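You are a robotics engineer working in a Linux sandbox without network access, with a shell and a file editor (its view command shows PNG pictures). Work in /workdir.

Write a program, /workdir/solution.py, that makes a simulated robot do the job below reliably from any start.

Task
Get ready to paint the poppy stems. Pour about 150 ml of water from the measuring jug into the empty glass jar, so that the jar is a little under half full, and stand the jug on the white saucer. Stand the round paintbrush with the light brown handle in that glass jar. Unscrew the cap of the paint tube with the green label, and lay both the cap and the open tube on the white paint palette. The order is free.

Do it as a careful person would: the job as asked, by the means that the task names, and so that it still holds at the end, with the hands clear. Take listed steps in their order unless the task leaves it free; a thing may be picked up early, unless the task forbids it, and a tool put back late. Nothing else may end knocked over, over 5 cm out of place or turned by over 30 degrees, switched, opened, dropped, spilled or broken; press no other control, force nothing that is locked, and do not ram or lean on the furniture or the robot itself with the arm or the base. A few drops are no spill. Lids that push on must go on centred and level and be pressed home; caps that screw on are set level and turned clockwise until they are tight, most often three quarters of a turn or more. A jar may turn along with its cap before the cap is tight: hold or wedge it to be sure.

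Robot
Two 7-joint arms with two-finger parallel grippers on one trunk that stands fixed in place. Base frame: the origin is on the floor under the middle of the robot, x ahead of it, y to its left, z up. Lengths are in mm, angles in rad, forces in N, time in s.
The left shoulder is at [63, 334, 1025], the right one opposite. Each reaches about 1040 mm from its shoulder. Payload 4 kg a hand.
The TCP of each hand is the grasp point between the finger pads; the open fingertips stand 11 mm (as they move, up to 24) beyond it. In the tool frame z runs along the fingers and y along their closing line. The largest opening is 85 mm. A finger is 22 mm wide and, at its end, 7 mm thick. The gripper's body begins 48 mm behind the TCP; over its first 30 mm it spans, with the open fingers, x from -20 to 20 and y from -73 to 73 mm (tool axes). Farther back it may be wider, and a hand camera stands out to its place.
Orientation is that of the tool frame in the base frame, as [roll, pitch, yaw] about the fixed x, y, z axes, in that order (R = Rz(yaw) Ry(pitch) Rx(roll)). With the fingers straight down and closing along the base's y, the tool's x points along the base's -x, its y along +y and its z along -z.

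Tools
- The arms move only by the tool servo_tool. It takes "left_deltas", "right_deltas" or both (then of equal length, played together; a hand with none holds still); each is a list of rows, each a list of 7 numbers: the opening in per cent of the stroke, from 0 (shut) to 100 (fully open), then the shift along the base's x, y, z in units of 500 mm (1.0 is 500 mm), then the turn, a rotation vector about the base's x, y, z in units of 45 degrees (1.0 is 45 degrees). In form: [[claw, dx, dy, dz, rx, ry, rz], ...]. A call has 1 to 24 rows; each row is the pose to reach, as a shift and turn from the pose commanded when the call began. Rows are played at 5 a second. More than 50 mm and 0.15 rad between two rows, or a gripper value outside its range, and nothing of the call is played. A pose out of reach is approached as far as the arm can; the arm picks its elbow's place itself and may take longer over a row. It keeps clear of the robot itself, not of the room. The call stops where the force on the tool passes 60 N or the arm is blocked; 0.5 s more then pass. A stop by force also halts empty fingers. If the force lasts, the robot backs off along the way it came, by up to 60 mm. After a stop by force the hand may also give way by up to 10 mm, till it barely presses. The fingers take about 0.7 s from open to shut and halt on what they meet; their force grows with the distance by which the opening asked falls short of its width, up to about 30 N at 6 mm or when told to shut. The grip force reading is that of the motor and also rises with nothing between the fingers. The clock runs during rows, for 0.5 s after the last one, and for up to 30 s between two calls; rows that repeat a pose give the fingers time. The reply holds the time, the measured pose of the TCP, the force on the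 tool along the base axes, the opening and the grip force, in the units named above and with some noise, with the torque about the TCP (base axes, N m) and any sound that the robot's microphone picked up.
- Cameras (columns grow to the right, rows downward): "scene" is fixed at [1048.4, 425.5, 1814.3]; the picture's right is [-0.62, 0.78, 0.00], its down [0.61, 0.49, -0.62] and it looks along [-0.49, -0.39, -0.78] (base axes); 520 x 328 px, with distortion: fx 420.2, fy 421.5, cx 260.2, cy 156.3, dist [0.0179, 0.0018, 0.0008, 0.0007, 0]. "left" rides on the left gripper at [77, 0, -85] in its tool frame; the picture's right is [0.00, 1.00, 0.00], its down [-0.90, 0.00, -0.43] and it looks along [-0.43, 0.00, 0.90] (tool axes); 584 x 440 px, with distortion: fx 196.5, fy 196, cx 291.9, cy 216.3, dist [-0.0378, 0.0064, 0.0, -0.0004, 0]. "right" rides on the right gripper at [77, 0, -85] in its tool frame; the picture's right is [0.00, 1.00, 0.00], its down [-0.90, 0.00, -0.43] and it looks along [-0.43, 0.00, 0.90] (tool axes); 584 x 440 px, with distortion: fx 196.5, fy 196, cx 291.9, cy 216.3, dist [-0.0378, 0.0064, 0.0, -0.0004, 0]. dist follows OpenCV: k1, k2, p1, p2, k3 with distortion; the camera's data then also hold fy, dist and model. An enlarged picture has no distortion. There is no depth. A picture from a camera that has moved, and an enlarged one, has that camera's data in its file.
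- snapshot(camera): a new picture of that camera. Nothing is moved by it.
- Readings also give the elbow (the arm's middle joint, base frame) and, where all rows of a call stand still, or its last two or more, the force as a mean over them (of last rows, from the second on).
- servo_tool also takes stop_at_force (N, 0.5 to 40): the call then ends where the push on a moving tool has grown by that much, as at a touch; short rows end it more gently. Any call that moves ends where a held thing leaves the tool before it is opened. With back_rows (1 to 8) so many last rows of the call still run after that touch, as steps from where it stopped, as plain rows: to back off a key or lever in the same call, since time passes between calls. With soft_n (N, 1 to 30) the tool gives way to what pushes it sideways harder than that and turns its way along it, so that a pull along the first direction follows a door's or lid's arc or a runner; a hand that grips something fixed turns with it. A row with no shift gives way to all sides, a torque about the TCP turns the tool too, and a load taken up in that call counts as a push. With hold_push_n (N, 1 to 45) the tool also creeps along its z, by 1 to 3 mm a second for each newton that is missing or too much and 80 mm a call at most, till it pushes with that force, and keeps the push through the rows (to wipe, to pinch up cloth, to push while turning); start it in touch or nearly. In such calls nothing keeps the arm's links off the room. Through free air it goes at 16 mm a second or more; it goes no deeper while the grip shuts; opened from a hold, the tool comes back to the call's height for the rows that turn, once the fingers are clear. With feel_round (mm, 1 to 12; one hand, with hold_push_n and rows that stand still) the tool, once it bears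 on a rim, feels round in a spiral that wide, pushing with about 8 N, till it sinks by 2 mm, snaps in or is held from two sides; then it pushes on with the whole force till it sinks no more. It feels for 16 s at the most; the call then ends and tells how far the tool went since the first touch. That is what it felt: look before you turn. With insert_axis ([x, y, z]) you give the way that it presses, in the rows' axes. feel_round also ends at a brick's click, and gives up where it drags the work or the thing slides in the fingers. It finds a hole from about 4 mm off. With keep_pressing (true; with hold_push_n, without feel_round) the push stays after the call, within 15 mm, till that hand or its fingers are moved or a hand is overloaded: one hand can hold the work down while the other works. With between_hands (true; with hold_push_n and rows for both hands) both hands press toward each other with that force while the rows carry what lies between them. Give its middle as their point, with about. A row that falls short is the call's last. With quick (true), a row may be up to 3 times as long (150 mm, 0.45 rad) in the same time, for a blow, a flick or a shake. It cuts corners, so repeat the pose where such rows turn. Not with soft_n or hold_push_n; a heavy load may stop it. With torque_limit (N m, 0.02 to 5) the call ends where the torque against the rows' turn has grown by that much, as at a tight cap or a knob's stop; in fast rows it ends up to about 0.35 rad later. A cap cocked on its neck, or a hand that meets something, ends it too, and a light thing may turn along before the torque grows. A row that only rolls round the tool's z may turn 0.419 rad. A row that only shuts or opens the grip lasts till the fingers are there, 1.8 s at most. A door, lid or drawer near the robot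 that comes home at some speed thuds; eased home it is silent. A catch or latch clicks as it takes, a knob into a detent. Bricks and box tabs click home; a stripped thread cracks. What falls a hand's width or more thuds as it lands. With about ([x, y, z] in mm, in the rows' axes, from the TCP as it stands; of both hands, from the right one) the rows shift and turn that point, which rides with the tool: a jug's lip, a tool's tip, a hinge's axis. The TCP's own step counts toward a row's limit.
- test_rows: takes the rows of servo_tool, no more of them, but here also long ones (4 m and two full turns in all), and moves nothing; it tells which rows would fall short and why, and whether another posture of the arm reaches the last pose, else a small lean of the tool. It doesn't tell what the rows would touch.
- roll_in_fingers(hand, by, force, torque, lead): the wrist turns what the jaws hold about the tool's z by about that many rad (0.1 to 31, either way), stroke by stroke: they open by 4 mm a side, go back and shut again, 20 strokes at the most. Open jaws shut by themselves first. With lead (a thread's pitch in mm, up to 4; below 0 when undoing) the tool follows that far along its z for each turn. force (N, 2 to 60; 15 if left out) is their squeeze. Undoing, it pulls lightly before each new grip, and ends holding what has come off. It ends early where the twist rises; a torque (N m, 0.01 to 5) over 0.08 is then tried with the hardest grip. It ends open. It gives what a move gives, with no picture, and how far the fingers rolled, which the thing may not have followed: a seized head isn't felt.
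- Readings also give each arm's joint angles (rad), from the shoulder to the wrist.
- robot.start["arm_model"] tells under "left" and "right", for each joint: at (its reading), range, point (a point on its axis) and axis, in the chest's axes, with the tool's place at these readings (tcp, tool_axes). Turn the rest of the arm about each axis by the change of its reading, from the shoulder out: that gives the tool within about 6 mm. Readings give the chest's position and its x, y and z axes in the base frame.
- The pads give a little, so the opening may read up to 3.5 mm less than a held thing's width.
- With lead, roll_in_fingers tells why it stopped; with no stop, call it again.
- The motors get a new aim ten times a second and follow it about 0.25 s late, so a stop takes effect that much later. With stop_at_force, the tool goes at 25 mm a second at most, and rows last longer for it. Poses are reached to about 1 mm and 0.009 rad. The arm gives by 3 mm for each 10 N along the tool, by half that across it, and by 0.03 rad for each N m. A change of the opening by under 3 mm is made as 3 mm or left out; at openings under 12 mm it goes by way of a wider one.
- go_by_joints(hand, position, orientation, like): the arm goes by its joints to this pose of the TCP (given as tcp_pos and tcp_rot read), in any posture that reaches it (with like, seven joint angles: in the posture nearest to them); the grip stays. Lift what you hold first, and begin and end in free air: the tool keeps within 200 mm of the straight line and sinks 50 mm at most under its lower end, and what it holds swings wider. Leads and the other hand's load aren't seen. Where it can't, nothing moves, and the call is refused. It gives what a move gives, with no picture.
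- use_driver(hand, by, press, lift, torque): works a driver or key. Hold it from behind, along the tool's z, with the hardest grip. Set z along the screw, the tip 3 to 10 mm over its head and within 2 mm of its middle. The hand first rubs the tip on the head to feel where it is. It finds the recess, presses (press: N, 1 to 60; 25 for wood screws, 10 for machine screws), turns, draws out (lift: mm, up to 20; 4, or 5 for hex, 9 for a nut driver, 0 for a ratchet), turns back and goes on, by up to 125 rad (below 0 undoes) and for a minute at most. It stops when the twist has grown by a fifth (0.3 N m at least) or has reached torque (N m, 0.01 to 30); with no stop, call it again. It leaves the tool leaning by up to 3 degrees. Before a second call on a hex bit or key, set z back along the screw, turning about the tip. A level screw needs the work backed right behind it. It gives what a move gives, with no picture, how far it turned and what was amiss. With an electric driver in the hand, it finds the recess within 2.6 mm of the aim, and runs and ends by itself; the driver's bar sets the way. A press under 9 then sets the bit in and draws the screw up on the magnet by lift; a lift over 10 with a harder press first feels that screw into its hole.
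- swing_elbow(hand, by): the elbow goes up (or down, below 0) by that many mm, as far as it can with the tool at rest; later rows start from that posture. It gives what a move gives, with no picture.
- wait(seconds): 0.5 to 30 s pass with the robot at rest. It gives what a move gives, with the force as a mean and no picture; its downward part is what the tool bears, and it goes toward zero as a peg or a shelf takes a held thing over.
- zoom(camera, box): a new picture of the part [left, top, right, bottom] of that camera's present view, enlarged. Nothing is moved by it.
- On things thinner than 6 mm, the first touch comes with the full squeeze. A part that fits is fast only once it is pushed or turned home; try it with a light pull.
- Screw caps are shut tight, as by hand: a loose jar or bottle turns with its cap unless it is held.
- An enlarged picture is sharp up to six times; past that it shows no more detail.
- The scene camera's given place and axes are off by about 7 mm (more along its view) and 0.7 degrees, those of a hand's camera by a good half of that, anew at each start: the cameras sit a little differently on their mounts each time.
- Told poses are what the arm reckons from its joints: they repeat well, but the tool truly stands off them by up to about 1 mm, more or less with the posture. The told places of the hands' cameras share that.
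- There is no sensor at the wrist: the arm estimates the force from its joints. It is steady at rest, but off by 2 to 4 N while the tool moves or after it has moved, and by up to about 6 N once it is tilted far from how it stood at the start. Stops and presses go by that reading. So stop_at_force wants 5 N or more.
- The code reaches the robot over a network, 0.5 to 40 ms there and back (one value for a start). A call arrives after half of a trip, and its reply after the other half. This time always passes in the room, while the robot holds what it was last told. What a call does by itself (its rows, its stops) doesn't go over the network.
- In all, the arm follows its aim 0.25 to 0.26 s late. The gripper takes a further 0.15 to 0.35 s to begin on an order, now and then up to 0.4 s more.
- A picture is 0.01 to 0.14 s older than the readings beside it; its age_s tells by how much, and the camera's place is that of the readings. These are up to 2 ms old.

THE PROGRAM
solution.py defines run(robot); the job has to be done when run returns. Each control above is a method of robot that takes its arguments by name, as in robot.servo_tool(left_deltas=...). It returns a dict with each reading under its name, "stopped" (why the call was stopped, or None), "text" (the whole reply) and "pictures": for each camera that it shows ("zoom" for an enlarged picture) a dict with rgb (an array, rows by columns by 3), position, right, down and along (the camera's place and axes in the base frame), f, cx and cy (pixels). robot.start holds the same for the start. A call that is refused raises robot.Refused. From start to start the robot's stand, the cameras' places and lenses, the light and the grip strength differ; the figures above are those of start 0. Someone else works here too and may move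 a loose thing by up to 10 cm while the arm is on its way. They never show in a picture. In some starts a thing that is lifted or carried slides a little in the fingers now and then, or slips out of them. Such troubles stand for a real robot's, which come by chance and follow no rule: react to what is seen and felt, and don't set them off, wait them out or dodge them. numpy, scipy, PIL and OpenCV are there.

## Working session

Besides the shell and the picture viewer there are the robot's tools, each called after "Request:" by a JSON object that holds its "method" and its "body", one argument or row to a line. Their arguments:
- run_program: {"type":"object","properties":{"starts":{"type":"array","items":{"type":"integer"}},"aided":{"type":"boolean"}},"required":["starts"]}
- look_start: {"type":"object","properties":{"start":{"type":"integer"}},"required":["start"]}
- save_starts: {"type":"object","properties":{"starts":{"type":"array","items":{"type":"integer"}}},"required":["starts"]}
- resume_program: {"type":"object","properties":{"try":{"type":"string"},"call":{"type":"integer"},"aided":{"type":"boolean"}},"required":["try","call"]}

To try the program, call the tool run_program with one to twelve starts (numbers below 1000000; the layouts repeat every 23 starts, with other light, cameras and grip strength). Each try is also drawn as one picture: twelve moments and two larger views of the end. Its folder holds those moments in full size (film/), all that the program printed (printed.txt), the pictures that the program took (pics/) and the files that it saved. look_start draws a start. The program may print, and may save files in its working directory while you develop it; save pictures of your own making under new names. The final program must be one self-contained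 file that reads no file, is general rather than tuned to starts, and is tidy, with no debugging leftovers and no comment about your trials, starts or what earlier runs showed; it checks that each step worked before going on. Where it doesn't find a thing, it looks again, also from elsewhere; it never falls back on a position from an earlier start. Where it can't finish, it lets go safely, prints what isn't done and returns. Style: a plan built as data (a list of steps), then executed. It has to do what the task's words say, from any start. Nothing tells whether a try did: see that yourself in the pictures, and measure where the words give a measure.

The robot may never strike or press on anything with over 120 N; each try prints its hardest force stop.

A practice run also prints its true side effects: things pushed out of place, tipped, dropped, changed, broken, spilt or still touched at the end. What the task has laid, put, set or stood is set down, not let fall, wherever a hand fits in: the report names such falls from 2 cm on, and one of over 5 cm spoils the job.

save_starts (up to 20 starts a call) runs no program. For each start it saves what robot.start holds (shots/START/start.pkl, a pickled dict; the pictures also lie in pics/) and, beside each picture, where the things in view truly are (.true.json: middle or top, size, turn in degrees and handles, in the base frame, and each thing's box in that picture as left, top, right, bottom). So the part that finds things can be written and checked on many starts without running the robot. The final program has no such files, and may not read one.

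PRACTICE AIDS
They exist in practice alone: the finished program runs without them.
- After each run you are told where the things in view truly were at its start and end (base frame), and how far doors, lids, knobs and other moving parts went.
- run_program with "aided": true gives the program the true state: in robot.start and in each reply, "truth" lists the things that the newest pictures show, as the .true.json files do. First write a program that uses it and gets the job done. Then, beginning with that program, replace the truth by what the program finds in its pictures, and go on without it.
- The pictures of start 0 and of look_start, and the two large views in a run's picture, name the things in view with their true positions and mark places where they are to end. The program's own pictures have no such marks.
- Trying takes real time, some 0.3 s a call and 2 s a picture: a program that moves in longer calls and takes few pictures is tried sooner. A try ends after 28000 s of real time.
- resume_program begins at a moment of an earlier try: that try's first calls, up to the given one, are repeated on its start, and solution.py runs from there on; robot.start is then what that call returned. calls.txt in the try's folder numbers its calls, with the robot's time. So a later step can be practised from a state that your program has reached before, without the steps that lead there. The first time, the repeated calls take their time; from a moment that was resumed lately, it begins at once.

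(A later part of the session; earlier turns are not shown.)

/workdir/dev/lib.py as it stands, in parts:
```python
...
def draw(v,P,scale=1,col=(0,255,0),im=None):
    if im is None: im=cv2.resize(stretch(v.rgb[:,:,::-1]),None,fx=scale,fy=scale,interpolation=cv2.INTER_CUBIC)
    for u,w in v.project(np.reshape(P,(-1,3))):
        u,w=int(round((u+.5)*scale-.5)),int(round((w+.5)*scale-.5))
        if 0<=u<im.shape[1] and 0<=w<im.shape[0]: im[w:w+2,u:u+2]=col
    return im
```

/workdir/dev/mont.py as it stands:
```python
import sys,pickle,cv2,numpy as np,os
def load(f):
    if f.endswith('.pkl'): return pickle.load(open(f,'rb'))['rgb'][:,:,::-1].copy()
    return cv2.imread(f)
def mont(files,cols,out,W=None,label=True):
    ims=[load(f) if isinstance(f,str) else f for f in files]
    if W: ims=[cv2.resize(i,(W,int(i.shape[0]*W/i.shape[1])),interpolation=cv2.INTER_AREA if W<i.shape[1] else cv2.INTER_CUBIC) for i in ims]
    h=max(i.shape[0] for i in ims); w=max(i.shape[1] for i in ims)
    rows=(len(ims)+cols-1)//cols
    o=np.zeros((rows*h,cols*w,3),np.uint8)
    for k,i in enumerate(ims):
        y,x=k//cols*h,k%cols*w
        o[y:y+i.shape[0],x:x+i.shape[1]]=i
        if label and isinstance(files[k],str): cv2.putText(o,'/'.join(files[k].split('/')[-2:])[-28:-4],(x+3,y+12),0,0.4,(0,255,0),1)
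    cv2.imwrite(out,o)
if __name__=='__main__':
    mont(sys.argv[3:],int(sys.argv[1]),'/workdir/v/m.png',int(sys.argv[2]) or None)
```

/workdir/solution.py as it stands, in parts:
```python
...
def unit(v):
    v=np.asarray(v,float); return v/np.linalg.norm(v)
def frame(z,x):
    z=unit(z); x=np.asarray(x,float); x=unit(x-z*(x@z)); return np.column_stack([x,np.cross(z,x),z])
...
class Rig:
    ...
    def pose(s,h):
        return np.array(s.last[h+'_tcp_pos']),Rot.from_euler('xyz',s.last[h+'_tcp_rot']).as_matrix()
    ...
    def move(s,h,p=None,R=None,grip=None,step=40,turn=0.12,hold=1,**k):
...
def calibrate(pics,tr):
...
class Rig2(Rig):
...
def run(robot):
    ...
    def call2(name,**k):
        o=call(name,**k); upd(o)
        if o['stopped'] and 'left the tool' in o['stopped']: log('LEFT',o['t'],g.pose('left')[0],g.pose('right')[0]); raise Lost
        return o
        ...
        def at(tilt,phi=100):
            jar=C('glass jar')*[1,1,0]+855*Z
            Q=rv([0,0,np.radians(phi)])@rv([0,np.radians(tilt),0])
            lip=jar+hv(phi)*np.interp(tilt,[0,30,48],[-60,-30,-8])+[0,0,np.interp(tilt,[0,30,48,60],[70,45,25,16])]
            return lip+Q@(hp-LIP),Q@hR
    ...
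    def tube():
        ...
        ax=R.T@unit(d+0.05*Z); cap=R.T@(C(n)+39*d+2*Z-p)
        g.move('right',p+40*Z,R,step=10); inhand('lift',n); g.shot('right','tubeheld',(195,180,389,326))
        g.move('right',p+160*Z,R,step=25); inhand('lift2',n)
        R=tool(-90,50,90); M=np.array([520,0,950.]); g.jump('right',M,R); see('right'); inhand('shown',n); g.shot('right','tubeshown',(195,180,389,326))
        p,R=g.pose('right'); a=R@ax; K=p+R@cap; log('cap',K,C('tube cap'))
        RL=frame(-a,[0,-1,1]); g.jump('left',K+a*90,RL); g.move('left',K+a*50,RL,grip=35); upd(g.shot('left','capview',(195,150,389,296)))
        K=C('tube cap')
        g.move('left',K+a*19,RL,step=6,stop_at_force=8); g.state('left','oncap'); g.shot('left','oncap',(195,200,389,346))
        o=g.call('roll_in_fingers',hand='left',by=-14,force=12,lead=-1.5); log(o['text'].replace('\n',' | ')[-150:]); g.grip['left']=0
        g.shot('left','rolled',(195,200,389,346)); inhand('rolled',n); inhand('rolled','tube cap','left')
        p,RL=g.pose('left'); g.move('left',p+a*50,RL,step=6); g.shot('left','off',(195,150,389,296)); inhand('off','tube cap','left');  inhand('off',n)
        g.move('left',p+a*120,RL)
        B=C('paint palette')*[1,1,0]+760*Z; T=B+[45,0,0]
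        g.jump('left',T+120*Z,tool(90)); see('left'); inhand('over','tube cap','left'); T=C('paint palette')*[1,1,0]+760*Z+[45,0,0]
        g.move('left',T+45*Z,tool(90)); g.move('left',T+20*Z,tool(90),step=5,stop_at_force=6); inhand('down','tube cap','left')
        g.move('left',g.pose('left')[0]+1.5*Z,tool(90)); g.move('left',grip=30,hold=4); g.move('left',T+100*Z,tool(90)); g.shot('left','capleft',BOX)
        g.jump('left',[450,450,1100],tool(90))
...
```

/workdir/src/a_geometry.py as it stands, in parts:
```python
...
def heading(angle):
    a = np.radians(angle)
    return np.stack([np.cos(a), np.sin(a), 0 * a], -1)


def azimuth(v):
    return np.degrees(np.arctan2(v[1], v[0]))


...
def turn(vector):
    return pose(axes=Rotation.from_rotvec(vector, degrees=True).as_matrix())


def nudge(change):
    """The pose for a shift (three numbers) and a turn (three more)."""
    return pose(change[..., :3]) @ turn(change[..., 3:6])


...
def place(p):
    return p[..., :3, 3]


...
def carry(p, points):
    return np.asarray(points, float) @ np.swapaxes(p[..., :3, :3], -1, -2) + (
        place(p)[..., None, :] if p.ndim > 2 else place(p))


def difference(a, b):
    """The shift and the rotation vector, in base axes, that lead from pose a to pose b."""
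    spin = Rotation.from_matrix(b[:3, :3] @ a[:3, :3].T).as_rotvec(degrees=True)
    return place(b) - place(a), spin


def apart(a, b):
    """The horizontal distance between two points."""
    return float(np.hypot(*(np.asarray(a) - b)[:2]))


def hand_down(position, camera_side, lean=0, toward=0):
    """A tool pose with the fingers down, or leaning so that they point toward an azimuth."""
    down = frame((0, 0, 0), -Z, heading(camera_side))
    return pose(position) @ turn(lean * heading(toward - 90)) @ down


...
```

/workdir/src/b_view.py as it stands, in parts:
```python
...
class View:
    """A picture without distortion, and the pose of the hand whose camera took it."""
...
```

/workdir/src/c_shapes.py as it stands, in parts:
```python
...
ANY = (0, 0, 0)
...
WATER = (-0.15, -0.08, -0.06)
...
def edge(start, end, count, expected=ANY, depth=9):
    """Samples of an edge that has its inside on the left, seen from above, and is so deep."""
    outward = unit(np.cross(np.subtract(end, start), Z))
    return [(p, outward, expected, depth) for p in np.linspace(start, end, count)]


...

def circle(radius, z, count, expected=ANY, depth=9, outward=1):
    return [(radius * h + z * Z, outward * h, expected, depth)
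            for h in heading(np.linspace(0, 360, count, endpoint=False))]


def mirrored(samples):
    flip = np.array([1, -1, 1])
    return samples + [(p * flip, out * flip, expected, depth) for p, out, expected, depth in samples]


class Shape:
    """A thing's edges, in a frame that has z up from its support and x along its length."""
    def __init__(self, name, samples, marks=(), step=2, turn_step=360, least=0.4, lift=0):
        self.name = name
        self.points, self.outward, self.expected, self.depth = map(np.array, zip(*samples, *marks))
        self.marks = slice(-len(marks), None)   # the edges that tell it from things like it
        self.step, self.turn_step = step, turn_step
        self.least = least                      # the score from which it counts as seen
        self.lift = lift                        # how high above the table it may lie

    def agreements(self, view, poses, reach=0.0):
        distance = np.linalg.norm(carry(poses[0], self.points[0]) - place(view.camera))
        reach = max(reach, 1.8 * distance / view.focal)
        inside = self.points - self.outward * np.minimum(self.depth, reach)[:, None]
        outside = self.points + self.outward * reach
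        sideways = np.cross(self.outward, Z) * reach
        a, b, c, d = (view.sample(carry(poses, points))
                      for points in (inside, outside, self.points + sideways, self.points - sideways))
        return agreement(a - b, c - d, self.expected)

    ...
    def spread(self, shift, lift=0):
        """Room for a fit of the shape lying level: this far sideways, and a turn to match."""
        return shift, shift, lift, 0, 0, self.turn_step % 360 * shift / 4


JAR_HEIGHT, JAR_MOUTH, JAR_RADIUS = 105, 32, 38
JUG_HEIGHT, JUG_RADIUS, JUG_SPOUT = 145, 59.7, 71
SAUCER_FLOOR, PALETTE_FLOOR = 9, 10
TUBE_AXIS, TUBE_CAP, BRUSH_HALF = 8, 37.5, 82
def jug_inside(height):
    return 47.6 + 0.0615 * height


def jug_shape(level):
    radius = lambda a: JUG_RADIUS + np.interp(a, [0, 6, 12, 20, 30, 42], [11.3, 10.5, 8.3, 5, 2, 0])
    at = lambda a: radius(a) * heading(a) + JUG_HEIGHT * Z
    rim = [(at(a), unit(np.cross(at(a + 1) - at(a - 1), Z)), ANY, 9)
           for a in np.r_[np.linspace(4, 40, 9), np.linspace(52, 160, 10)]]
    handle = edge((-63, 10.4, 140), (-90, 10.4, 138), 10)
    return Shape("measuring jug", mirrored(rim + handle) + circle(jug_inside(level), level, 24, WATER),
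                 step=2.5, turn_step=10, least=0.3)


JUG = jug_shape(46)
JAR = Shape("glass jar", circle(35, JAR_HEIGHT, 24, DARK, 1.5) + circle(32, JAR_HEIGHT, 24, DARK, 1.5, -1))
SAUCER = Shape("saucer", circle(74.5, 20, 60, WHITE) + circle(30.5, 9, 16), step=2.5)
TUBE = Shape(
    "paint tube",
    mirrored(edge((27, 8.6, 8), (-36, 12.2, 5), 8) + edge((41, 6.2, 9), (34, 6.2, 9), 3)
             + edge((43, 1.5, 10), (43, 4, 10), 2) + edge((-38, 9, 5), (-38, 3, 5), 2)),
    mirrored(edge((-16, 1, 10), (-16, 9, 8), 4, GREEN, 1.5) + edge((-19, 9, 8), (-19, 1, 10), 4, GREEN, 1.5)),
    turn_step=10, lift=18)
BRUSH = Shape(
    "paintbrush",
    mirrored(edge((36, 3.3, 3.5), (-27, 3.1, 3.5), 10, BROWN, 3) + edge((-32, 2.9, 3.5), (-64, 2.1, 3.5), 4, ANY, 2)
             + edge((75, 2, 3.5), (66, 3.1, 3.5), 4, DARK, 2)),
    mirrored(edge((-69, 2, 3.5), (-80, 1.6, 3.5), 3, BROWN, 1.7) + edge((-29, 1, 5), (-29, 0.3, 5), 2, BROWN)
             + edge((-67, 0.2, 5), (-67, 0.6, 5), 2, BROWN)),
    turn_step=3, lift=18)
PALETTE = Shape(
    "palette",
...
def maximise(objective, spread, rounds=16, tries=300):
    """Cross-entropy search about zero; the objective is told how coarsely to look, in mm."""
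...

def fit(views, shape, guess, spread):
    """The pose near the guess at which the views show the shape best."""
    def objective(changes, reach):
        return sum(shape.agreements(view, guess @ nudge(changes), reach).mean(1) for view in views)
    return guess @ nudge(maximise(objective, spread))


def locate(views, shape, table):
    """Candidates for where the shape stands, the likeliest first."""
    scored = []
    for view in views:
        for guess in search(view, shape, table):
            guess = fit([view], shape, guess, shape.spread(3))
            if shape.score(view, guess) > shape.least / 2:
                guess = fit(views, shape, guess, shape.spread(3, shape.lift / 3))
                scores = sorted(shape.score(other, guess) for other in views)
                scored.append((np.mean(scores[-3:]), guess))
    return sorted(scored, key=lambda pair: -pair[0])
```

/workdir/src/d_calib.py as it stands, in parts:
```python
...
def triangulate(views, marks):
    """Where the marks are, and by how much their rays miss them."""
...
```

```bash
cd /workdir; python3 - <<'E'
s=open('src/d_calib.py').read()
s=s.replace('''    return error, float(np.percentile(triangulate(views, marks)[0][good, 2], 35))
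''','''    heights = np.sort(triangulate(views, marks)[0][good, 2])
    crowd = (abs(heights[:, None] - heights) < 1.5).sum(1)
    lowest = heights[crowd >= crowd.max() / 3][0]
    return error, float(np.median(heights[abs(heights - lowest - 1) < 2.5]))
''')
open('src/d_calib.py','w').write(s)
s=open('src/c_shapes.py').read()
s=s.replace('''    outward = unit(np.cross(np.subtract(end, start), Z))
    return [(p, outward, expected, depth) for p in np.linspace(start, end, count)]
''','''    along = unit(np.subtract(end, start))
    return [(p, unit(np.cross(along, Z)), along, expected, depth) for p in np.linspace(start, end, count)]
''')
s=s.replace('''def circle(radius, z, count, expected=ANY, depth=9, outward=1):
    return [(radius * h + z * Z, outward * h, expected, depth)
            for h in heading(np.linspace(0, 360, count, endpoint=False))]
''','''def circle(radius, z, count, expected=ANY, depth=9, outward=1, within=np.eye(4)):
    axes = within[:3, :3]
    return [(carry(within, radius * h + z * Z), axes @ h * outward, axes @ np.cross(Z, h), expected, depth)
            for h in heading(np.linspace(0, 360, count, endpoint=False))]
''')
s=s.replace("return samples + [(p * flip, out * flip, expected, depth) for p, out, expected, depth in samples]","return samples + [(p * flip, outward * flip, along * flip, *rest) for p, outward, along, *rest in samples]")
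s=s.replace("self.points, self.outward, self.expected, self.depth = map","self.points, self.outward, self.along, self.expected, self.depth = map")
s=s.replace("sideways = np.cross(self.outward, Z) * reach","sideways = self.along * reach")
s=s.replace('''    rim = [(at(a), unit(np.cross(at(a + 1) - at(a - 1), Z)), ANY, 9)
           for a in np.r_[np.linspace(4, 40, 9), np.linspace(52, 160, 10)]]
''','''    rim = [edge(at(a), at(a + 0.5), 1)[0] for a in np.r_[np.linspace(4, 40, 9), np.linspace(52, 160, 10)]]
''')
s=s.replace('''PALETTE = Shape(''','''TUBE_END = Shape("paint tube", circle(6.1, 43, 32, within=frame(9 * Z, X, Y)))
CAP = Shape("cap", circle(6.1, 10, 32), step=1, least=0.4)
PALETTE = Shape(''')
old=s[s.index('def fit('):s.index('def locate(')]
s=s.replace(old,'''def fit(sightings, guess, spread, **effort):
    """The pose near the guess at which each (view, shape) of the sightings agrees best."""
    def objective(changes, reach):
        poses = guess @ nudge(changes)
        return sum(shape.agreements(view, poses, reach).mean(1) for view, shape in sightings)
    return guess @ nudge(maximise(objective, spread, **effort))


''')
s=s.replace("fit([view], shape, guess, shape.spread(3))","fit([(view, shape)], guess, shape.spread(3), rounds=7, tries=100)")
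s=s.replace("fit(views, shape, guess, shape.spread(3, shape.lift / 3))","fit([(other, shape) for other in views], guess, shape.spread(3, shape.lift / 3), tries=120)")
s+='''

# ---------------------------------------------------------------- water

JAR_INSIDE, JAR_FLOOR = 35, 3


def jar_volume(level):
    return max(0.0, np.pi * JAR_INSIDE ** 2 * (level - JAR_FLOOR) / 1000)


def jug_volume(level):
    heights = np.linspace(2.5, level, 50)
    return float(np.mean(np.pi * jug_inside(heights) ** 2) * (level - 2.5) / 1000)


def retained(tilt):
    """How much water the jug holds at this tilt."""
    heights = np.linspace(2.5, JUG_HEIGHT, 200)
    radii = jug_inside(heights)
    shore = np.clip((63 - (JUG_HEIGHT - heights) / np.tan(np.radians(tilt))) / radii, -1, 1)
    areas = radii ** 2 * (np.arccos(shore) - shore * np.sqrt(1 - shore ** 2))
    return float(areas.mean() * (JUG_HEIGHT - 2.5) / 1000)


def tilt_to_retain(volume):
    return brentq(lambda tilt: retained(tilt) - np.clip(volume, 10, 1000), 10, 89)


def water_disc(view, vessel, radius, highest):
    """The height in the vessel at which a disc of water of this radius is seen, and its score."""
    disc = Shape("water", circle(radius, 0, 72, WATER))
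    tried = vessel @ pose([(x, y, z) for z in np.arange(-5, highest, 1.5) for x in (-2, 0, 2) for y in (-2, 0, 2)])
    found = fit([(view, disc)], tried[disc.agreements(view, tried, 0.8).mean(1).argmax()], (0.5, 0.5, 1.5, 0, 0, 0))
    return found[2, 3] - vessel[2, 3], disc.score(view, found)


def jug_level(view, jug):
    """The water's level in the jug, seen from above; the jug widens toward its rim."""
    seeming, score = water_disc(view, jug, 50, 120)
    if score < 0.4:
        raise Failed("no water is seen in the jug")
    camera = view.camera[2, 3] - jug[2, 3]
    return brentq(lambda h: jug_inside(h) / (camera - h) - 50 / (camera - seeming), -50, 160)
'''
open('src/c_shapes.py','w').write(s)
E
cat > src/f_studio.py <<'E'


# ---------------------------------------------------------------- finding and carrying

DESK_HEIGHT = 750     # only to aim the first pictures; the table's height is then measured
HEADROOM = 215        # the height over the table at which a hand clears everything
# The survey of each hand: (ahead, sideways) of its shoulder, camera side, lean, lean toward.
SURVEYS = {
    "right": [(640, 0, 0, 0, 0), (560, 80, 90, 25, -90), (460, 60, 165, 0, 0),
              (560, 130, -90, 20, -20), (580, 270, 0, 0, 0)],
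    "left": [(560, 0, 0, 0, 0), (500, -80, -90, 25, 90), (410, -60, 165, 0, 0), (500, -130, 90, 25, 0)],
}


class Studio:
    """The two hands, where the things were last seen, and what has been done to them."""

    def __init__(self, robot):
        self.link = Link(robot)
        self.left, self.right = Hand(self.link, "left"), Hand(self.link, "right")
        self.table = DESK_HEIGHT
        self.at = {}
        self.in_jug = None
        self.in_jar = 0.0

    def travel(self, hand, target, hanging=0):
        """Rise, swing over everything and come down to the target."""
        raised = lambda p: pose(max(0, self.table + HEADROOM + hanging - p[2, 3]) * Z) @ p
        shift, spin = difference(hand.pose, target)
        if np.linalg.norm(shift) < 1.5 and np.linalg.norm(spin) < 1:
            return
        if hand.pose[2, 3] < raised(hand.pose)[2, 3] - 5:
            hand.move(raised(hand.pose))
        hand.swing(raised(target))
        if target[2, 3] < hand.pose[2, 3] - 2 and hand.move(target, speed=120):
            raise Failed("the hand met something on its way down")

    def rest(self, hand):
        outward = np.sign(hand.arm.shoulder[1])
        self.travel(hand, hand_down(hand.arm.shoulder + (380, 30 + 70 * outward, 75), 60 + 60 * outward))

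    def survey(self, hand):
        """Views of this hand's half of the table from several sides, and the middle of that."""
        self.rest(self.left if hand is self.right else self.right)
        views, aims = [], []
        for ahead, sideways, *attitude in SURVEYS[hand.side]:
            aims.append(np.r_[hand.arm.shoulder[:2] + (ahead, sideways), self.table])
            self.travel(hand, hand.facing(aims[-1], 425, *attitude))
            views.append(hand.look())
        return views, np.mean(aims, 0)

    def above(self, hand, point, distance=300):
        """Bring the camera over the point, leaning only as far as the arm's reach demands."""
        outward = azimuth(point - hand.arm.shoulder)
        for lean in (0, 15, 30, 45):
            target = hand.facing(point, distance, outward, lean, outward)
            if any(cost < 2 for cost, _ in hand.postures(target)):
                break
        self.travel(hand, target)

    def guesses(self, shape, hand):
        """Where to look for a thing: where it was, then round there, then all over the table."""
        def likely(views):
            return [guess for score, guess in locate(views, shape, self.table)[:2] if score > shape.least / 2]

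        if shape in self.at:
            yield self.at[shape]
            middle = place(self.at[shape])
            self.above(hand, middle, 420)
            yield from likely([hand.look(middle, 520)])
        yield from likely(self.survey(hand)[0])

    def confirm(self, shape, view, guess, share=1.0):
        """Whether the view shows the thing near the guess; if so, note where."""
        found = fit([(view, shape)], guess, shape.spread(4, shape.lift / 4))
        if shape.score(view, found) < shape.least * share:
            return False
        self.at[shape] = found
        return True

    def picture(self, hand, shape, at):
        middle = np.array([0, 0, shape.points[:, 2].mean()])
        return hand.look(carry(at, middle), 3 * np.linalg.norm(shape.points - middle, axis=1).max() + 50)

    def find(self, shape, hand):
        """Look at the thing from close above and return that view."""
        for guess in self.guesses(shape, hand):
            self.above(hand, place(guess), 300 + 0.55 * shape.points[:, 2].max() + 100 * (shape is PALETTE))
            view = self.picture(hand, shape, guess)
            if self.confirm(shape, view, guess):
                return view
        self.at.pop(shape, None)
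        raise Failed(f"the {shape.name} was not found")

    def reach_for(self, shape, hand, grasp, opening, standoff):
        """Bring the open fingers over the thing, make sure that it is still there, and return the grasp."""
        hand.grip(opening)
        self.travel(hand, pose(standoff * Z) @ self.at[shape] @ grasp)
        if not self.confirm(shape, self.picture(hand, shape, self.at[shape]), self.at[shape], 0.7):
            raise Failed(f"the {shape.name} is no longer where it was")
        target = self.at[shape] @ grasp
        hand.move(pose(35 * Z) @ target, speed=80)
        return target

    def lift(self, hand, shape, height):
        """Take the gripped thing up, and make sure that it came along."""
        gap = hand.gap
        hand.load, hand.hold = shape, inverse(hand.pose) @ self.at[shape]
        hand.shift(height * Z, speed=45)
        if abs(hand.gap - gap) > 2 or hand.squeeze < 2:
            raise Failed(f"the {shape.name} did not stay in the fingers")

    def set_down(self, hand, target, opening, leeway=10):
        """Lower the load till it or the fingertips bear on the support, let go and rise."""
        hand.move(pose((leeway + 4) * Z) @ target, speed=60)
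        if not hand.move(pose(-leeway * Z) @ target, speed=12, touch=7):
            raise Failed(f"no support was felt under the {hand.load.name}")
        hand.shift(0.7 * Z)
        self.release(hand, opening)
        hand.shift(75 * Z, speed=80)

    def release(self, hand, opening):
        self.at[hand.load] = hand.pose @ hand.hold
        hand.load = None
        hand.grip(opening)
E
cat > src/g_steps.py <<'E'


# ---------------------------------------------------------------- the steps: looking round

def look_round(studio):
    views = {}
    for hand in (studio.left, studio.right):
        views[hand], middle = studio.survey(hand)
        hand.mount_error, table = calibrate(views[hand], middle)
    studio.table = table
    for shape in (JUG, JAR, SAUCER, TUBE, BRUSH, PALETTE):
        for score, guess in locate(views[studio.left if shape is PALETTE else studio.right], shape, table)[:1]:
            if score > shape.least / 2:
                studio.at[shape] = guess


# ---------------------------------------------------------------- the steps: water

WANTED = 150
POUR_TOWARD = 100
CARRY_HEIGHT = 36
# One finger goes inside the jug's wall, the other outside its handle.
JUG_GRASP, JUG_GAP = hand_down((-77.5, 0, 123), -90), 49


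def take_jug(studio):
    hand = studio.right
    studio.rest(studio.left)
    studio.find(SAUCER, hand)
    studio.find(JAR, hand)
    view = studio.find(JUG, hand)
    level = jug_level(view, studio.at[JUG])
    studio.in_jug = jug_volume(level)
    studio.at[JUG] = fit([(view, jug_shape(level))], studio.at[JUG], JUG.spread(1.5))
    grasp = studio.reach_for(JUG, hand, JUG_GRASP, 66, 100)
    if hand.move(grasp, speed=25, touch=10):
        raise Failed("a finger met the jug's rim")
    hand.grip(0)
    if abs(hand.gap - JUG_GAP) > 3:
        raise Failed(f"the fingers closed to {hand.gap} mm, not on the jug's wall and handle")
    studio.lift(hand, JUG, CARRY_HEIGHT)


def carry_jug(studio, goal):
    """Move the upright jug to the goal pose; it goes over the jar only if it can't pass it."""
    hand = studio.right
    start = hand.pose @ hand.hold
    shift, spin = difference(start, goal)
    shares = np.linspace(0, 1, int(max(np.linalg.norm(shift) / 14, np.linalg.norm(spin) / 4)) + 3)
    way = [pose(place(start) + s * shift) @ turn(s * spin) @ pose(axes=start[:3, :3])
           for s in shares ** 2 * (3 - 2 * shares)]
    room = min(apart(carry(jug, point), place(studio.at[JAR])) - radius
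               for jug in way for point, radius in ((0 * X, 54), (-90 * X, 15)))
    rise = (JAR_HEIGHT + 15 - CARRY_HEIGHT) * Z * (room < JAR_RADIUS + 5)
    if rise.any():
        hand.shift(rise, speed=60)
    hand.servo([pose(rise) @ jug @ inverse(hand.hold) for jug in way])
    hand.move(goal @ inverse(hand.hold), speed=60)


def pouring(studio, tilt):
    """The jug's pose at this tilt: its lip comes over the jar's mouth and sinks as it tilts."""
    ahead = np.interp(tilt, [0, 30, 48], [-52, -30, -8])
    over = np.interp(tilt, [0, 30, 48, 60], [JUG_HEIGHT + CARRY_HEIGHT - JAR_HEIGHT, 47, 26, 18])
    return (pose(place(studio.at[JAR])) @ turn(POUR_TOWARD * Z) @ pose((ahead, 0, JAR_HEIGHT + over))
            @ turn(tilt * Y) @ pose((-JUG_SPOUT, 0, -JUG_HEIGHT)))


def tilt_jug(studio, start, end, speed):
    tilts = np.linspace(start, end, int(abs(end - start) / speed / ROW_TIME) + 2)[1:]
    studio.right.servo([pouring(studio, tilt) @ inverse(studio.right.hold) for tilt in tilts])


def watch_jar(studio):
    """Put the left camera where it sees the water's level while the right hand pours."""
    hand = studio.left
    for _ in range(3):
        middle = place(studio.at[JAR]) + 50 * Z
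        studio.travel(hand, hand.facing(middle, 260, POUR_TOWARD - 135, 52, POUR_TOWARD - 135))
        view = hand.look(middle, 190)
        if studio.confirm(JAR, view, studio.at[JAR]):
            return view
        for _, guess in locate([hand.look(middle, 700)], JAR, studio.table)[:1]:
            studio.at[JAR] = guess
    raise Failed("the jar is not in view")


def pour(studio):
    if studio.in_jar > WANTED - 15:
        return
    watch_jar(studio)
    carry_jug(studio, pouring(studio, 0))
    watch_jar(studio)
    carry_jug(studio, pouring(studio, 0))
    held = tilt_to_retain(studio.in_jug + 150)
    tilt_jug(studio, 0, held, 10)
    empty = studio.left.look(place(studio.at[JAR]) + 50 * Z, 190)
    tilt = tilt_to_retain(studio.in_jug - 20)
    for _ in range(14):
        tilt_jug(studio, held, tilt, 3)
        studio.link.call("wait", seconds=2.5)
        held = tilt - 4
        tilt_jug(studio, tilt, held, 4)
        studio.link.call("wait", seconds=2)
        view = studio.left.look(place(studio.at[JAR]) + 50 * Z, 190)
        level, score = water_disc(view, studio.at[JAR], JAR_INSIDE, 90)
        studio.in_jar = jar_volume(level) if score > 0.3 else 0
        if studio.in_jug - retained(tilt) > 150:
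            break
        tilt += 1.5
    tilt_jug(studio, held, 0, 10)
    studio.in_jar = WANTED
    studio.rest(studio.left)


def stand_jug(studio):
    hand = studio.right
    for _ in range(3):
        standing = pose(place(studio.at[SAUCER])) @ turn(-45 * Z)
        carry_jug(studio, pose(CARRY_HEIGHT * Z) @ standing)
        view = hand.look(place(standing), 450)
        if studio.confirm(SAUCER, view, studio.at[SAUCER], 0.7):
            standing = pose(place(studio.at[SAUCER]) + SAUCER_FLOOR * Z) @ turn(-45 * Z)
            studio.set_down(hand, standing @ inverse(hand.hold), 66)
            return
        for _, guess in locate([view], SAUCER, studio.table)[:1]:
            studio.at[SAUCER] = guess
    raise Failed("the saucer is not in view")


def check_water(studio):
    view = studio.find(JUG, studio.right)
    print("jug", jug_volume(jug_level(view, studio.at[JUG])), studio.in_jug)
    view = studio.find(JAR, studio.right)
    print("jar", jar_volume(water_disc(view, studio.at[JAR], JAR_INSIDE, 90)[0]))


# ---------------------------------------------------------------- the steps: tube and cap

TUBE_LEAN = 20
TUBE_GRASP = hand_down((15, 0, TUBE_AXIS), 0, TUBE_LEAN, 0) @ pose(-19 * Z)
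GENTLE = 3.5, 6.0     # the squeeze, in N, that holds the tube and presses no paint out
CAP_DEPTH = 18.5      # from the TCP to the middle of the held cap


def take_tube(studio):
    hand = studio.right
    studio.find(TUBE, hand)
    grasp = studio.reach_for(TUBE, hand, TUBE_GRASP, 32, 70)
    hand.move(pose(10 * Z) @ grasp, speed=25, touch=7)
    if hand.move(pose(-5 * Z) @ grasp, speed=10, touch=7):
        hand.shift(1.2 * Z)
    if hand.pose[2, 3] > grasp[2, 3] + 8:
        raise Failed("a finger came down on something beside the tube")
    studio.at[TUBE] = pose((hand.pose[2, 3] - grasp[2, 3]) * Z) @ studio.at[TUBE]
    opening = 18.0
    for _ in range(5):
        hand.grip(opening)
        if GENTLE[0] <= hand.squeeze <= GENTLE[1]:
            break
        opening += (hand.squeeze - np.mean(GENTLE)) / 2.8
        hand.grip(25)
    else:
        raise Failed("no gentle hold on the tube was found")
    studio.lift(hand, TUBE, 40)


def unscrew_cap(studio):
    left, right = studio.left, studio.right
    at_cap = lambda tube, back: frame(carry(tube, (TUBE_CAP + CAP_DEPTH + back, 0, 9)), -tube[:3, 0], Z)
    studio.travel(right, hand_down((520, 0, studio.table + 190), 90, 35 + TUBE_LEAN, 90))
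    tube = right.pose @ right.hold
    left.grip(30)
    studio.travel(left, at_cap(tube, 80))
    left.move(at_cap(tube, 30))
    cap = carry(tube, (TUBE_CAP, 0, 9))
    sightings = [(right.look(carry(tube, (5, 0, 9)), 130), TUBE), (left.look(cap, 70), TUBE_END)]
    tube = fit(sightings, tube, (3, 1.5, 2, 0, 4, 2))
    if any(shape.score(view, tube) < 0.25 for view, shape in sightings):
        raise Failed("the cap is not seen at the end of the held tube")
    right.hold = inverse(right.pose) @ tube
    left.move(at_cap(tube, 20), speed=50)
    if left.move(at_cap(tube, 0), speed=20, touch=7):
        raise Failed("a finger met the tube on the way to the cap")
    for _ in range(3):
        studio.link.call("roll_in_fingers", hand="left", by=-14, force=12, lead=-1.5)
        if left.gap < 14:
            break
    else:
        raise Failed("the cap does not come off")
    left.opening = 0
    left.load, left.hold = CAP, frame((CAP_DEPTH + 5) * Z, -Z, X)
    left.shift(70 * tube[:3, 0], speed=50)


def mixing_spot(studio, across, area=0):
    """A point on one of the palette's two mixing areas; 0 is the one farther from the robot."""
    spots = [carry(studio.at[PALETTE], (across, y, PALETTE_FLOOR)) for y in (58, -58)]
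    return sorted(spots, key=lambda spot: -spot[0])[area]


def lay_cap(studio):
    hand = studio.left
    studio.find(PALETTE, hand)
    target = hand_down(mixing_spot(studio, -35) + (CAP_DEPTH + 5) * Z, 0)
    studio.travel(hand, pose(40 * Z) @ target)
    studio.set_down(hand, target, 26)
    studio.find(PALETTE, hand)
    studio.picture(hand, CAP, studio.at[CAP])


def lay_tube(studio):
    hand = studio.right
    studio.rest(studio.left)
    spot = mixing_spot(studio, 58)
    outward = azimuth(spot - hand.arm.shoulder)
    target = hand_down(spot + 10 * heading(outward) + 8.5 * Z, outward, 30, outward) @ pose(-19 * Z)
    studio.travel(hand, pose(50 * Z) @ target)
    hand.look()
    studio.set_down(hand, target, 32)


def check_palette(studio):
    studio.rest(studio.right)
    studio.find(PALETTE, studio.left)
    studio.picture(studio.left, CAP, studio.at[CAP])
    studio.picture(studio.left, TUBE, studio.at[TUBE])
    studio.rest(studio.left)


# ---------------------------------------------------------------- the steps: brush

BRUSH_GRASP = hand_down((-58, 0, 3.5 + 16), 180)
BRUSH_LEAN, BRUSH_TOWARD = 27, -60


def take_brush(studio):
    hand = studio.right
    studio.find(JAR, hand)
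    studio.find(BRUSH, hand)
    grasp = studio.reach_for(BRUSH, hand, BRUSH_GRASP, 24, 70)
    if hand.move(grasp, speed=20, touch=7):
        hand.shift(1.0 * Z)
    if hand.pose[2, 3] > grasp[2, 3] + 8:
        raise Failed("a finger came down on something beside the brush")
    hand.grip(0)
    if not 2 < hand.gap < 8:
        raise Failed(f"the fingers closed to {hand.gap} mm, not on the brush's handle")
    studio.lift(hand, BRUSH, 40)
    hand.look(place(hand.pose) + 16 * hand.pose[:3, 2], 120)


def stand_brush(studio):
    hand = studio.right
    way = heading(BRUSH_TOWARD)
    along = -np.cos(np.radians(BRUSH_LEAN)) * Z - np.sin(np.radians(BRUSH_LEAN)) * way

    def inserted(short):
        tip = place(studio.at[JAR]) - 28 * way + 6 * Z - short * along
        return frame(tip, -way, along) @ pose((-BRUSH_HALF, 0, -3.5)) @ inverse(hand.hold)

    def inserted(short):
        tip = place(studio.at[JAR]) - 28 * way + 6 * Z - short * along
        brush = pose(tip, np.column_stack([along, np.cross(Z, -way), np.cross(along, np.cross(Z, -way))]))
        return brush @ pose((-BRUSH_HALF, 0, -3.5)) @ inverse(hand.hold)

    studio.travel(hand, inserted(150), hanging=60)
    side = studio.left
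    mid = place(studio.at[JAR]) + 150 * Z
    studio.travel(side, side.facing(mid, 330, BRUSH_TOWARD + 50, 70, BRUSH_TOWARD + 50))
    side.look(mid, 400)
    hand.look(place(hand.pose) + 16 * hand.pose[:3, 2], 120)
    hand.move(inserted(25), speed=70)
    hand.move(inserted(0), speed=20, touch=6)
    studio.release(hand, 26)
    hand.shift(-70 * hand.pose[:3, 2], speed=70)
    side.look(mid, 400)
    studio.rest(side)


def check_brush(studio):
    studio.find(JAR, studio.right)
    studio.rest(studio.right)


# ---------------------------------------------------------------- the plan

@dataclass(frozen=True)
class Step:
    goal: str
    action: Callable
    back_to: Callable = None      # where to begin again if it fails; by default at itself


PLAN = [
    Step("look over the table", look_round),
    Step("take the measuring jug", take_jug),
    Step("pour 150 ml into the jar", pour, take_jug),
    Step("stand the jug on the saucer", stand_jug, take_jug),
    Step("check the jug and the jar", check_water, take_jug),
    Step("take the green tube", take_tube),
    Step("unscrew its cap", unscrew_cap, take_tube),
    Step("lay the cap on the palette", lay_cap),
    Step("lay the tube on the palette", lay_tube, take_tube),
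    Step("check the palette", check_palette),
    Step("take the brush", take_brush),
    Step("stand the brush in the jar", stand_brush, take_brush),
    Step("check the brush", check_brush),
]


def run(robot):
    studio = Studio(robot)
    k, fails = 0, 0
    while k < len(PLAN):
        step = PLAN[k]
        try:
            step.action(studio)
            k += 1
        except Failed as trouble:
            print(f"{step.goal}: {trouble}")
            fails += 1
            if fails > 3 or "left the tool" not in str(trouble) and "no longer" not in str(trouble):
                return
            for hand in (studio.left, studio.right):
                hand.load = None
                hand.grip(max(hand.gap + 18, 32 if hand.gap < 25 else 66))
            k = [s.action for s in PLAN].index(step.back_to or step.action)
E
cat > dev/tail.py <<'E'


# ---- dev hooks
import pickle, time
LOG = open('log.txt', 'w')
def log(*a):
    print(*[np.round(x, 2).tolist() if isinstance(x, (np.ndarray, float, np.floating)) else x for x in a], file=LOG, flush=True)
DEV = dict(step='', n=0, known={}, st=None)
NAMES = {'measuring jug': (JUG, 180, 15.5), 'glass jar': (JAR, 0, 0), 'saucer': (SAUCER, 0, 0), 'sap green paint tube': (TUBE, 90, 0), 'round paintbrush': (BRUSH, -90, 0), 'paint palette': (PALETTE, 0, 0)}
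_call = Link.call
def call(self, name, **k):
    try: o = _call(self, name, **k)
    except Failed as e: log('REFUSED', name, str(e)[:150]); raise
    st = DEV['st']
    for t in o.get('truth') or []:
        n = t['name']
        if n in NAMES:
            old = DEV['known'].get(n); held = [h for h in (st.left, st.right) if h.load is NAMES[n][0]]
            if held:
                p = held[0].pose; loc = carry(inverse(p), t['centre'])
                if np.linalg.norm(loc - DEV.get('in' + n, 999)) > 2.5: log('  inhand', self.readings['t'], n[-5:], loc.round(), 'z', t['centre'][2], t['yaw'], t['tilt'], 'gap', held[0].gap, held[0].squeeze); DEV['in' + n] = loc
            elif old and np.linalg.norm(np.subtract(t['centre'], old['centre'])) > 3: log('MOVED', self.readings['t'], n, old['centre'], old['yaw'], '->', t['centre'], t['yaw'], t['tilt'], 'tcp', place(st.left.pose).round(), place(st.right.pose).round())
            DEV['known'][n] = t
    if name == 'zoom': DEV['pic'] = dict(o['pictures']['zoom'], truth=o.get('truth'))
    if name == 'roll_in_fingers': log('  roll', o['text'][-90:].replace('\n', '|'), 'gaps', st.left.gap, st.right.gap, st.right.squeeze)
    elif o.get('stopped'): log('  stop', o['t'], o['stopped'][8:60], place(st.left.pose if 'left_deltas' in k else st.right.pose))
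    if name == 'go_by_joints': log('jump', k['hand'], o['t'], np.array(k['position']).round(), np.array(o[k['hand'] + '_joint angles']), np.array(o[k['hand'] + '_elbow']).round())
    return o
Link.call = call
_look = Hand.look
def look(self, *a, **k):
    v = _look(self, *a, **k); DEV['n'] += 1; st = DEV['st']
    v.name = f"{DEV['n']:03d}_{DEV['step']}_{self.side[0]}"
    pickle.dump(dict(DEV['pic'], tcp=self.pose, err=self.mount_error, table=st.table, at={s.name: p for s, p in st.at.items()}, right=DEV['pic']['right'], hands={h.side: (h.pose, h.hold, h.gap) for h in (st.left, st.right)}, known=DEV['known']), open(v.name + '.pkl', 'wb'))
    return v
Hand.look = look
_grip = Hand.grip
def grip(self, w):
    _grip(self, w)
    if self.squeeze > 1: log('  grip', self.side, float(w), self.gap, self.squeeze)
Hand.grip = grip
_confirm = Studio.confirm
def confirm(self, shape, view, guess, *a, **k):
    found = fit([(view, shape)], guess, shape.spread(4, shape.lift / 4)); ok = _confirm(self, shape, view, guess, *a, **k); e = ''
    for n, (s, dy, off) in NAMES.items():
        if s is shape and n in DEV['known']:
            t = DEV['known'][n]; d = inverse(pose([*t['centre'][:2], 750]) @ turn([0, 0, t['yaw'] + dy]) @ pose([off, 0, 0])) @ found
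            e = f"err {place(d).round(1)} {yaw(d) * (shape.turn_step < 360):.1f}"
    log('  see', view.name, shape.name, ok, shape.score(view, found), e); return ok
Studio.confirm = confirm
_init = Studio.__init__
def init(self, robot):
    DEV['st'] = self; _init(self, robot)
Studio.__init__ = init
def wrap(f):
    def g(st):
        DEV['step'] = f.__name__; log(f.__name__, st.link.readings['t'], 'cpu', round(time.process_time()))
        try: return f(st)
        except Failed as e: log('FAILED', e); raise
    return g
_w = {s.action: wrap(s.action) for s in PLAN}
PLAN = [Step(s.goal, _w[s.action], _w.get(s.back_to)) for s in PLAN]
_wd = water_disc
def water_disc(view, *a):
    r = _wd(view, *a); log('  disc', view.name, *r); return r
_tj = tilt_jug
def tilt_jug(st, a, b, v):
    _tj(st, a, b, v); DEV['tilt'] = b
    if b > a: log('  tilt', float(b), 'told', float(np.degrees(np.arccos(-st.right.pose[2, 2]))), 'model', st.in_jug - retained(b), DEV['known'].get('measuring jug', {}).get('tilt'))
E
cat > dev/mk.sh <<'E'
cd /workdir; cat src/*.py > solution.py; [ "$1" = final ] || cat dev/tail.py >> solution.py; python3 -m py_compile solution.py; wc -l solution.py
E
cat > dev/lg.sh <<'E'
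d=${1:-$(ls -d /workdir/runs/*|tail -1)}; grep -v -E "${X:-^jump}" $d/log.txt | sed 's/\.0\b//g' | cut -c1-${W:-170}
E
bash dev/mk.sh
```

```text
1145 solution.py
```

Request:
{"method": "run_program", "body": {
  "starts": [9],
  "aided": true
}}

```text
start 9: the program ran to its end; ended at 110 s after 32 calls; force stops 0; side effects: jug is still touched; picture: runs/015_start9/film.png
truly, at the start (base frame, mm): measuring jug middle [580.0, -295.0, 822.0], turned -90.0 degrees; glass jar middle [640.0, -160.0, 802.0], turned -90.0 degrees; saucer middle [780.0, -410.0, 760.0], turned -90.0 degrees; round paintbrush middle [578.0, -26.0, 769.0], turned 168.0 degrees; sap green paint tube middle [511.0, -143.0, 757.0], turned 1.0 degrees; paint palette middle [517.0, 366.0, 765.0], turned -84.0 degrees; poppy page middle [589.0, 69.0, 765.0], turned to -0.0 degrees (shut 0.0, open 160.0); sketchbook middle [583.0, 80.0, 761.0], turned -61.0 degrees; tube cap middle [510.0, -104.0, 759.0], turned 1.0 degrees; palette lid middle [516.0, 362.0, 754.0], turned -84.0 degrees
truly, at the end (base frame, mm): measuring jug middle [573.0, -314.0, 825.0], turned -83.0 degrees; glass jar middle [640.0, -160.0, 802.0], turned -90.0 degrees; saucer middle [780.0, -410.0, 760.0], turned -90.0 degrees; round paintbrush middle [578.0, -26.0, 769.0], turned 168.0 degrees; sap green paint tube middle [511.0, -143.0, 757.0], turned 1.0 degrees; paint palette middle [517.0, 366.0, 765.0], turned -84.0 degrees; poppy study card middle [750.0, -230.0, 750.0], turned -86.0 degrees; tube cap middle [510.0, -104.0, 759.0], turned 1.0 degrees; palette lid middle [516.0, 362.0, 754.0], turned -84.0 degrees; blank watercolour card middle [880.0, -240.0, 750.0], turned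 -93.0 degrees; pencil sketch middle [564.0, 641.0, 750.0], its own corners [[447.0, 780.0, 751.0], [472.0, 484.0, 750.0], [681.0, 502.0, 750.0], [656.0, 798.0, 750.0]], 100% lying open; poppy page middle [589.0, 69.0, 765.0], turned to -0.0 degrees (shut 0.0, open 160.0)
truly, parts that move: poppy page turns from 0 (shut) to 160 (open) degrees: -0 at the start, -0 to -0 on the way, -0 at the end; bamboo slats turns from 115 (shut) to 0 (open) degrees: 115.5 at the start, 115.5 to 115.5 on the way, 115.5 at the end; bamboo slats turns from 62 (shut) to 0 (open) degrees: 62.3 at the start, 62.3 to 62.3 on the way, 62.3 at the end; bamboo slats turns from 30 (shut) to 0 (open) degrees: -0 at the start, -0 to -0 on the way, -0 at the end
take the measuring jug: the fingers closed to 5.1 mm, not on the jug's wall and handle
```

```bash
cd /workdir; bash dev/lg.sh
```

```text
look_round 0 cpu 0
take_jug 71 cpu 27
  see 010_take_jug_r saucer True 0.71 err [ 1.2 -0.9  1.2] 0
  see 011_take_jug_r glass jar True 0.77 err [ 1.5 -0.1  1.2] 0
  see 012_take_jug_r measuring jug True 0.43 err [-1.4 -0.1  1.2] -0.7
  disc 012_take_jug_r 52.63 0.74
  see 013_take_jug_r measuring jug True 0.32 err [0.8 1.6 1.2] -13.7
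MOVED 110.2 measuring jug [580, -295, 822] -90 -> [573, -314, 825] -83 2 tcp [440, 435, 1100] [560, -353, 878]
  grip right 0 5.1 35.6
FAILED the fingers closed to 5.1 mm, not on the jug's wall and handle
```

```bash
cd /workdir; cat >> dev/lib.py <<'E'
def LD(f):
    p=pickle.load(open(f,'rb')); v=View(p,p['tcp'],p['err']); v.rgb=p['rgb']; v.pic=p; v.at=p['at']; v.table=p['table']; v.truth=p['known']; v.name=f.split('/')[-1][:-4]; return v
def G(run,pat): return sorted(glob.glob(f'/workdir/runs/{run}/{pat}.pkl'))
E
python3 - <<'E'
exec(open('/workdir/dev/lib.py').read())
ims=[]
for f in G('015_start9','01[23]*'):
    v=LD(f); T=LD(G('015_start9','013*')[0]).at['measuring jug']; ims.append(draw(v,carry(T,JUG.points),1.3)); print(JUG.score(v,T), JUG.agreements(v,T[None]).round(1))
mont(ims,2,'v/m.png')
E
```

```text
0.39063775539398193 [[ 0.2  0.2  0.3  0.2  0.1  0.5  0.6  0.5  0.5  0.4  0.5  0.4 -0.4  0.5  0.5  0.7  0.5 -0.   0.3  0.5  0.5  0.4  0.1  0.3  0.6  0.6  0.7  0.6  0.3  0.3  0.3 -0.3  0.   0.1  0.   0.4 -0.2  0.6  0.7
   0.4  0.5  0.6  0.6  0.6  0.6  0.2  0.3  0.1  0.3  0.5  0.2  0.4  0.4  0.3  0.3  0.4  0.4  0.2  0.   0.2  0.3  0.5  0.6  0.6  0.7  0.7  0.7  0.6  0.7  0.6  0.7  0.6  0.7  0.7  0.7  0.7  0.6  0.5
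   0.4  0.1  0.1  0. ]]
0.07431904226541519 [[ 0.5  0.1  0.1 -0.1  0.   0.1 -0.1  0.2  0.6  0.8  0.9  0.2  0.1  0.  -0.5  0.5  0.5  0.2  0.1 -0.2  0.3 -0.  -0.2  0.2  0.2  0.2  0.2 -0.2  0.   0.7  0.5 -0.1  0.  -0.3  0.   0.1  0.4 -0.   0.5
   0.4  0.4  0.5  0.   0.2  0.   0.   0.4  0.1  0.6  0.8  0.6  0.6 -0.1 -0.2 -0.2 -0.3 -0.6 -0.4 -0.6 -0.6 -0.6 -0.6 -0.5  0.4  0.3  0.7  0.6  0.6 -0.4 -0.7 -0.4 -0.1 -0.2 -0.  -0.2 -0.1 -0.1 -0.2
   0.7 -0.2 -0.6 -0.6]]
```

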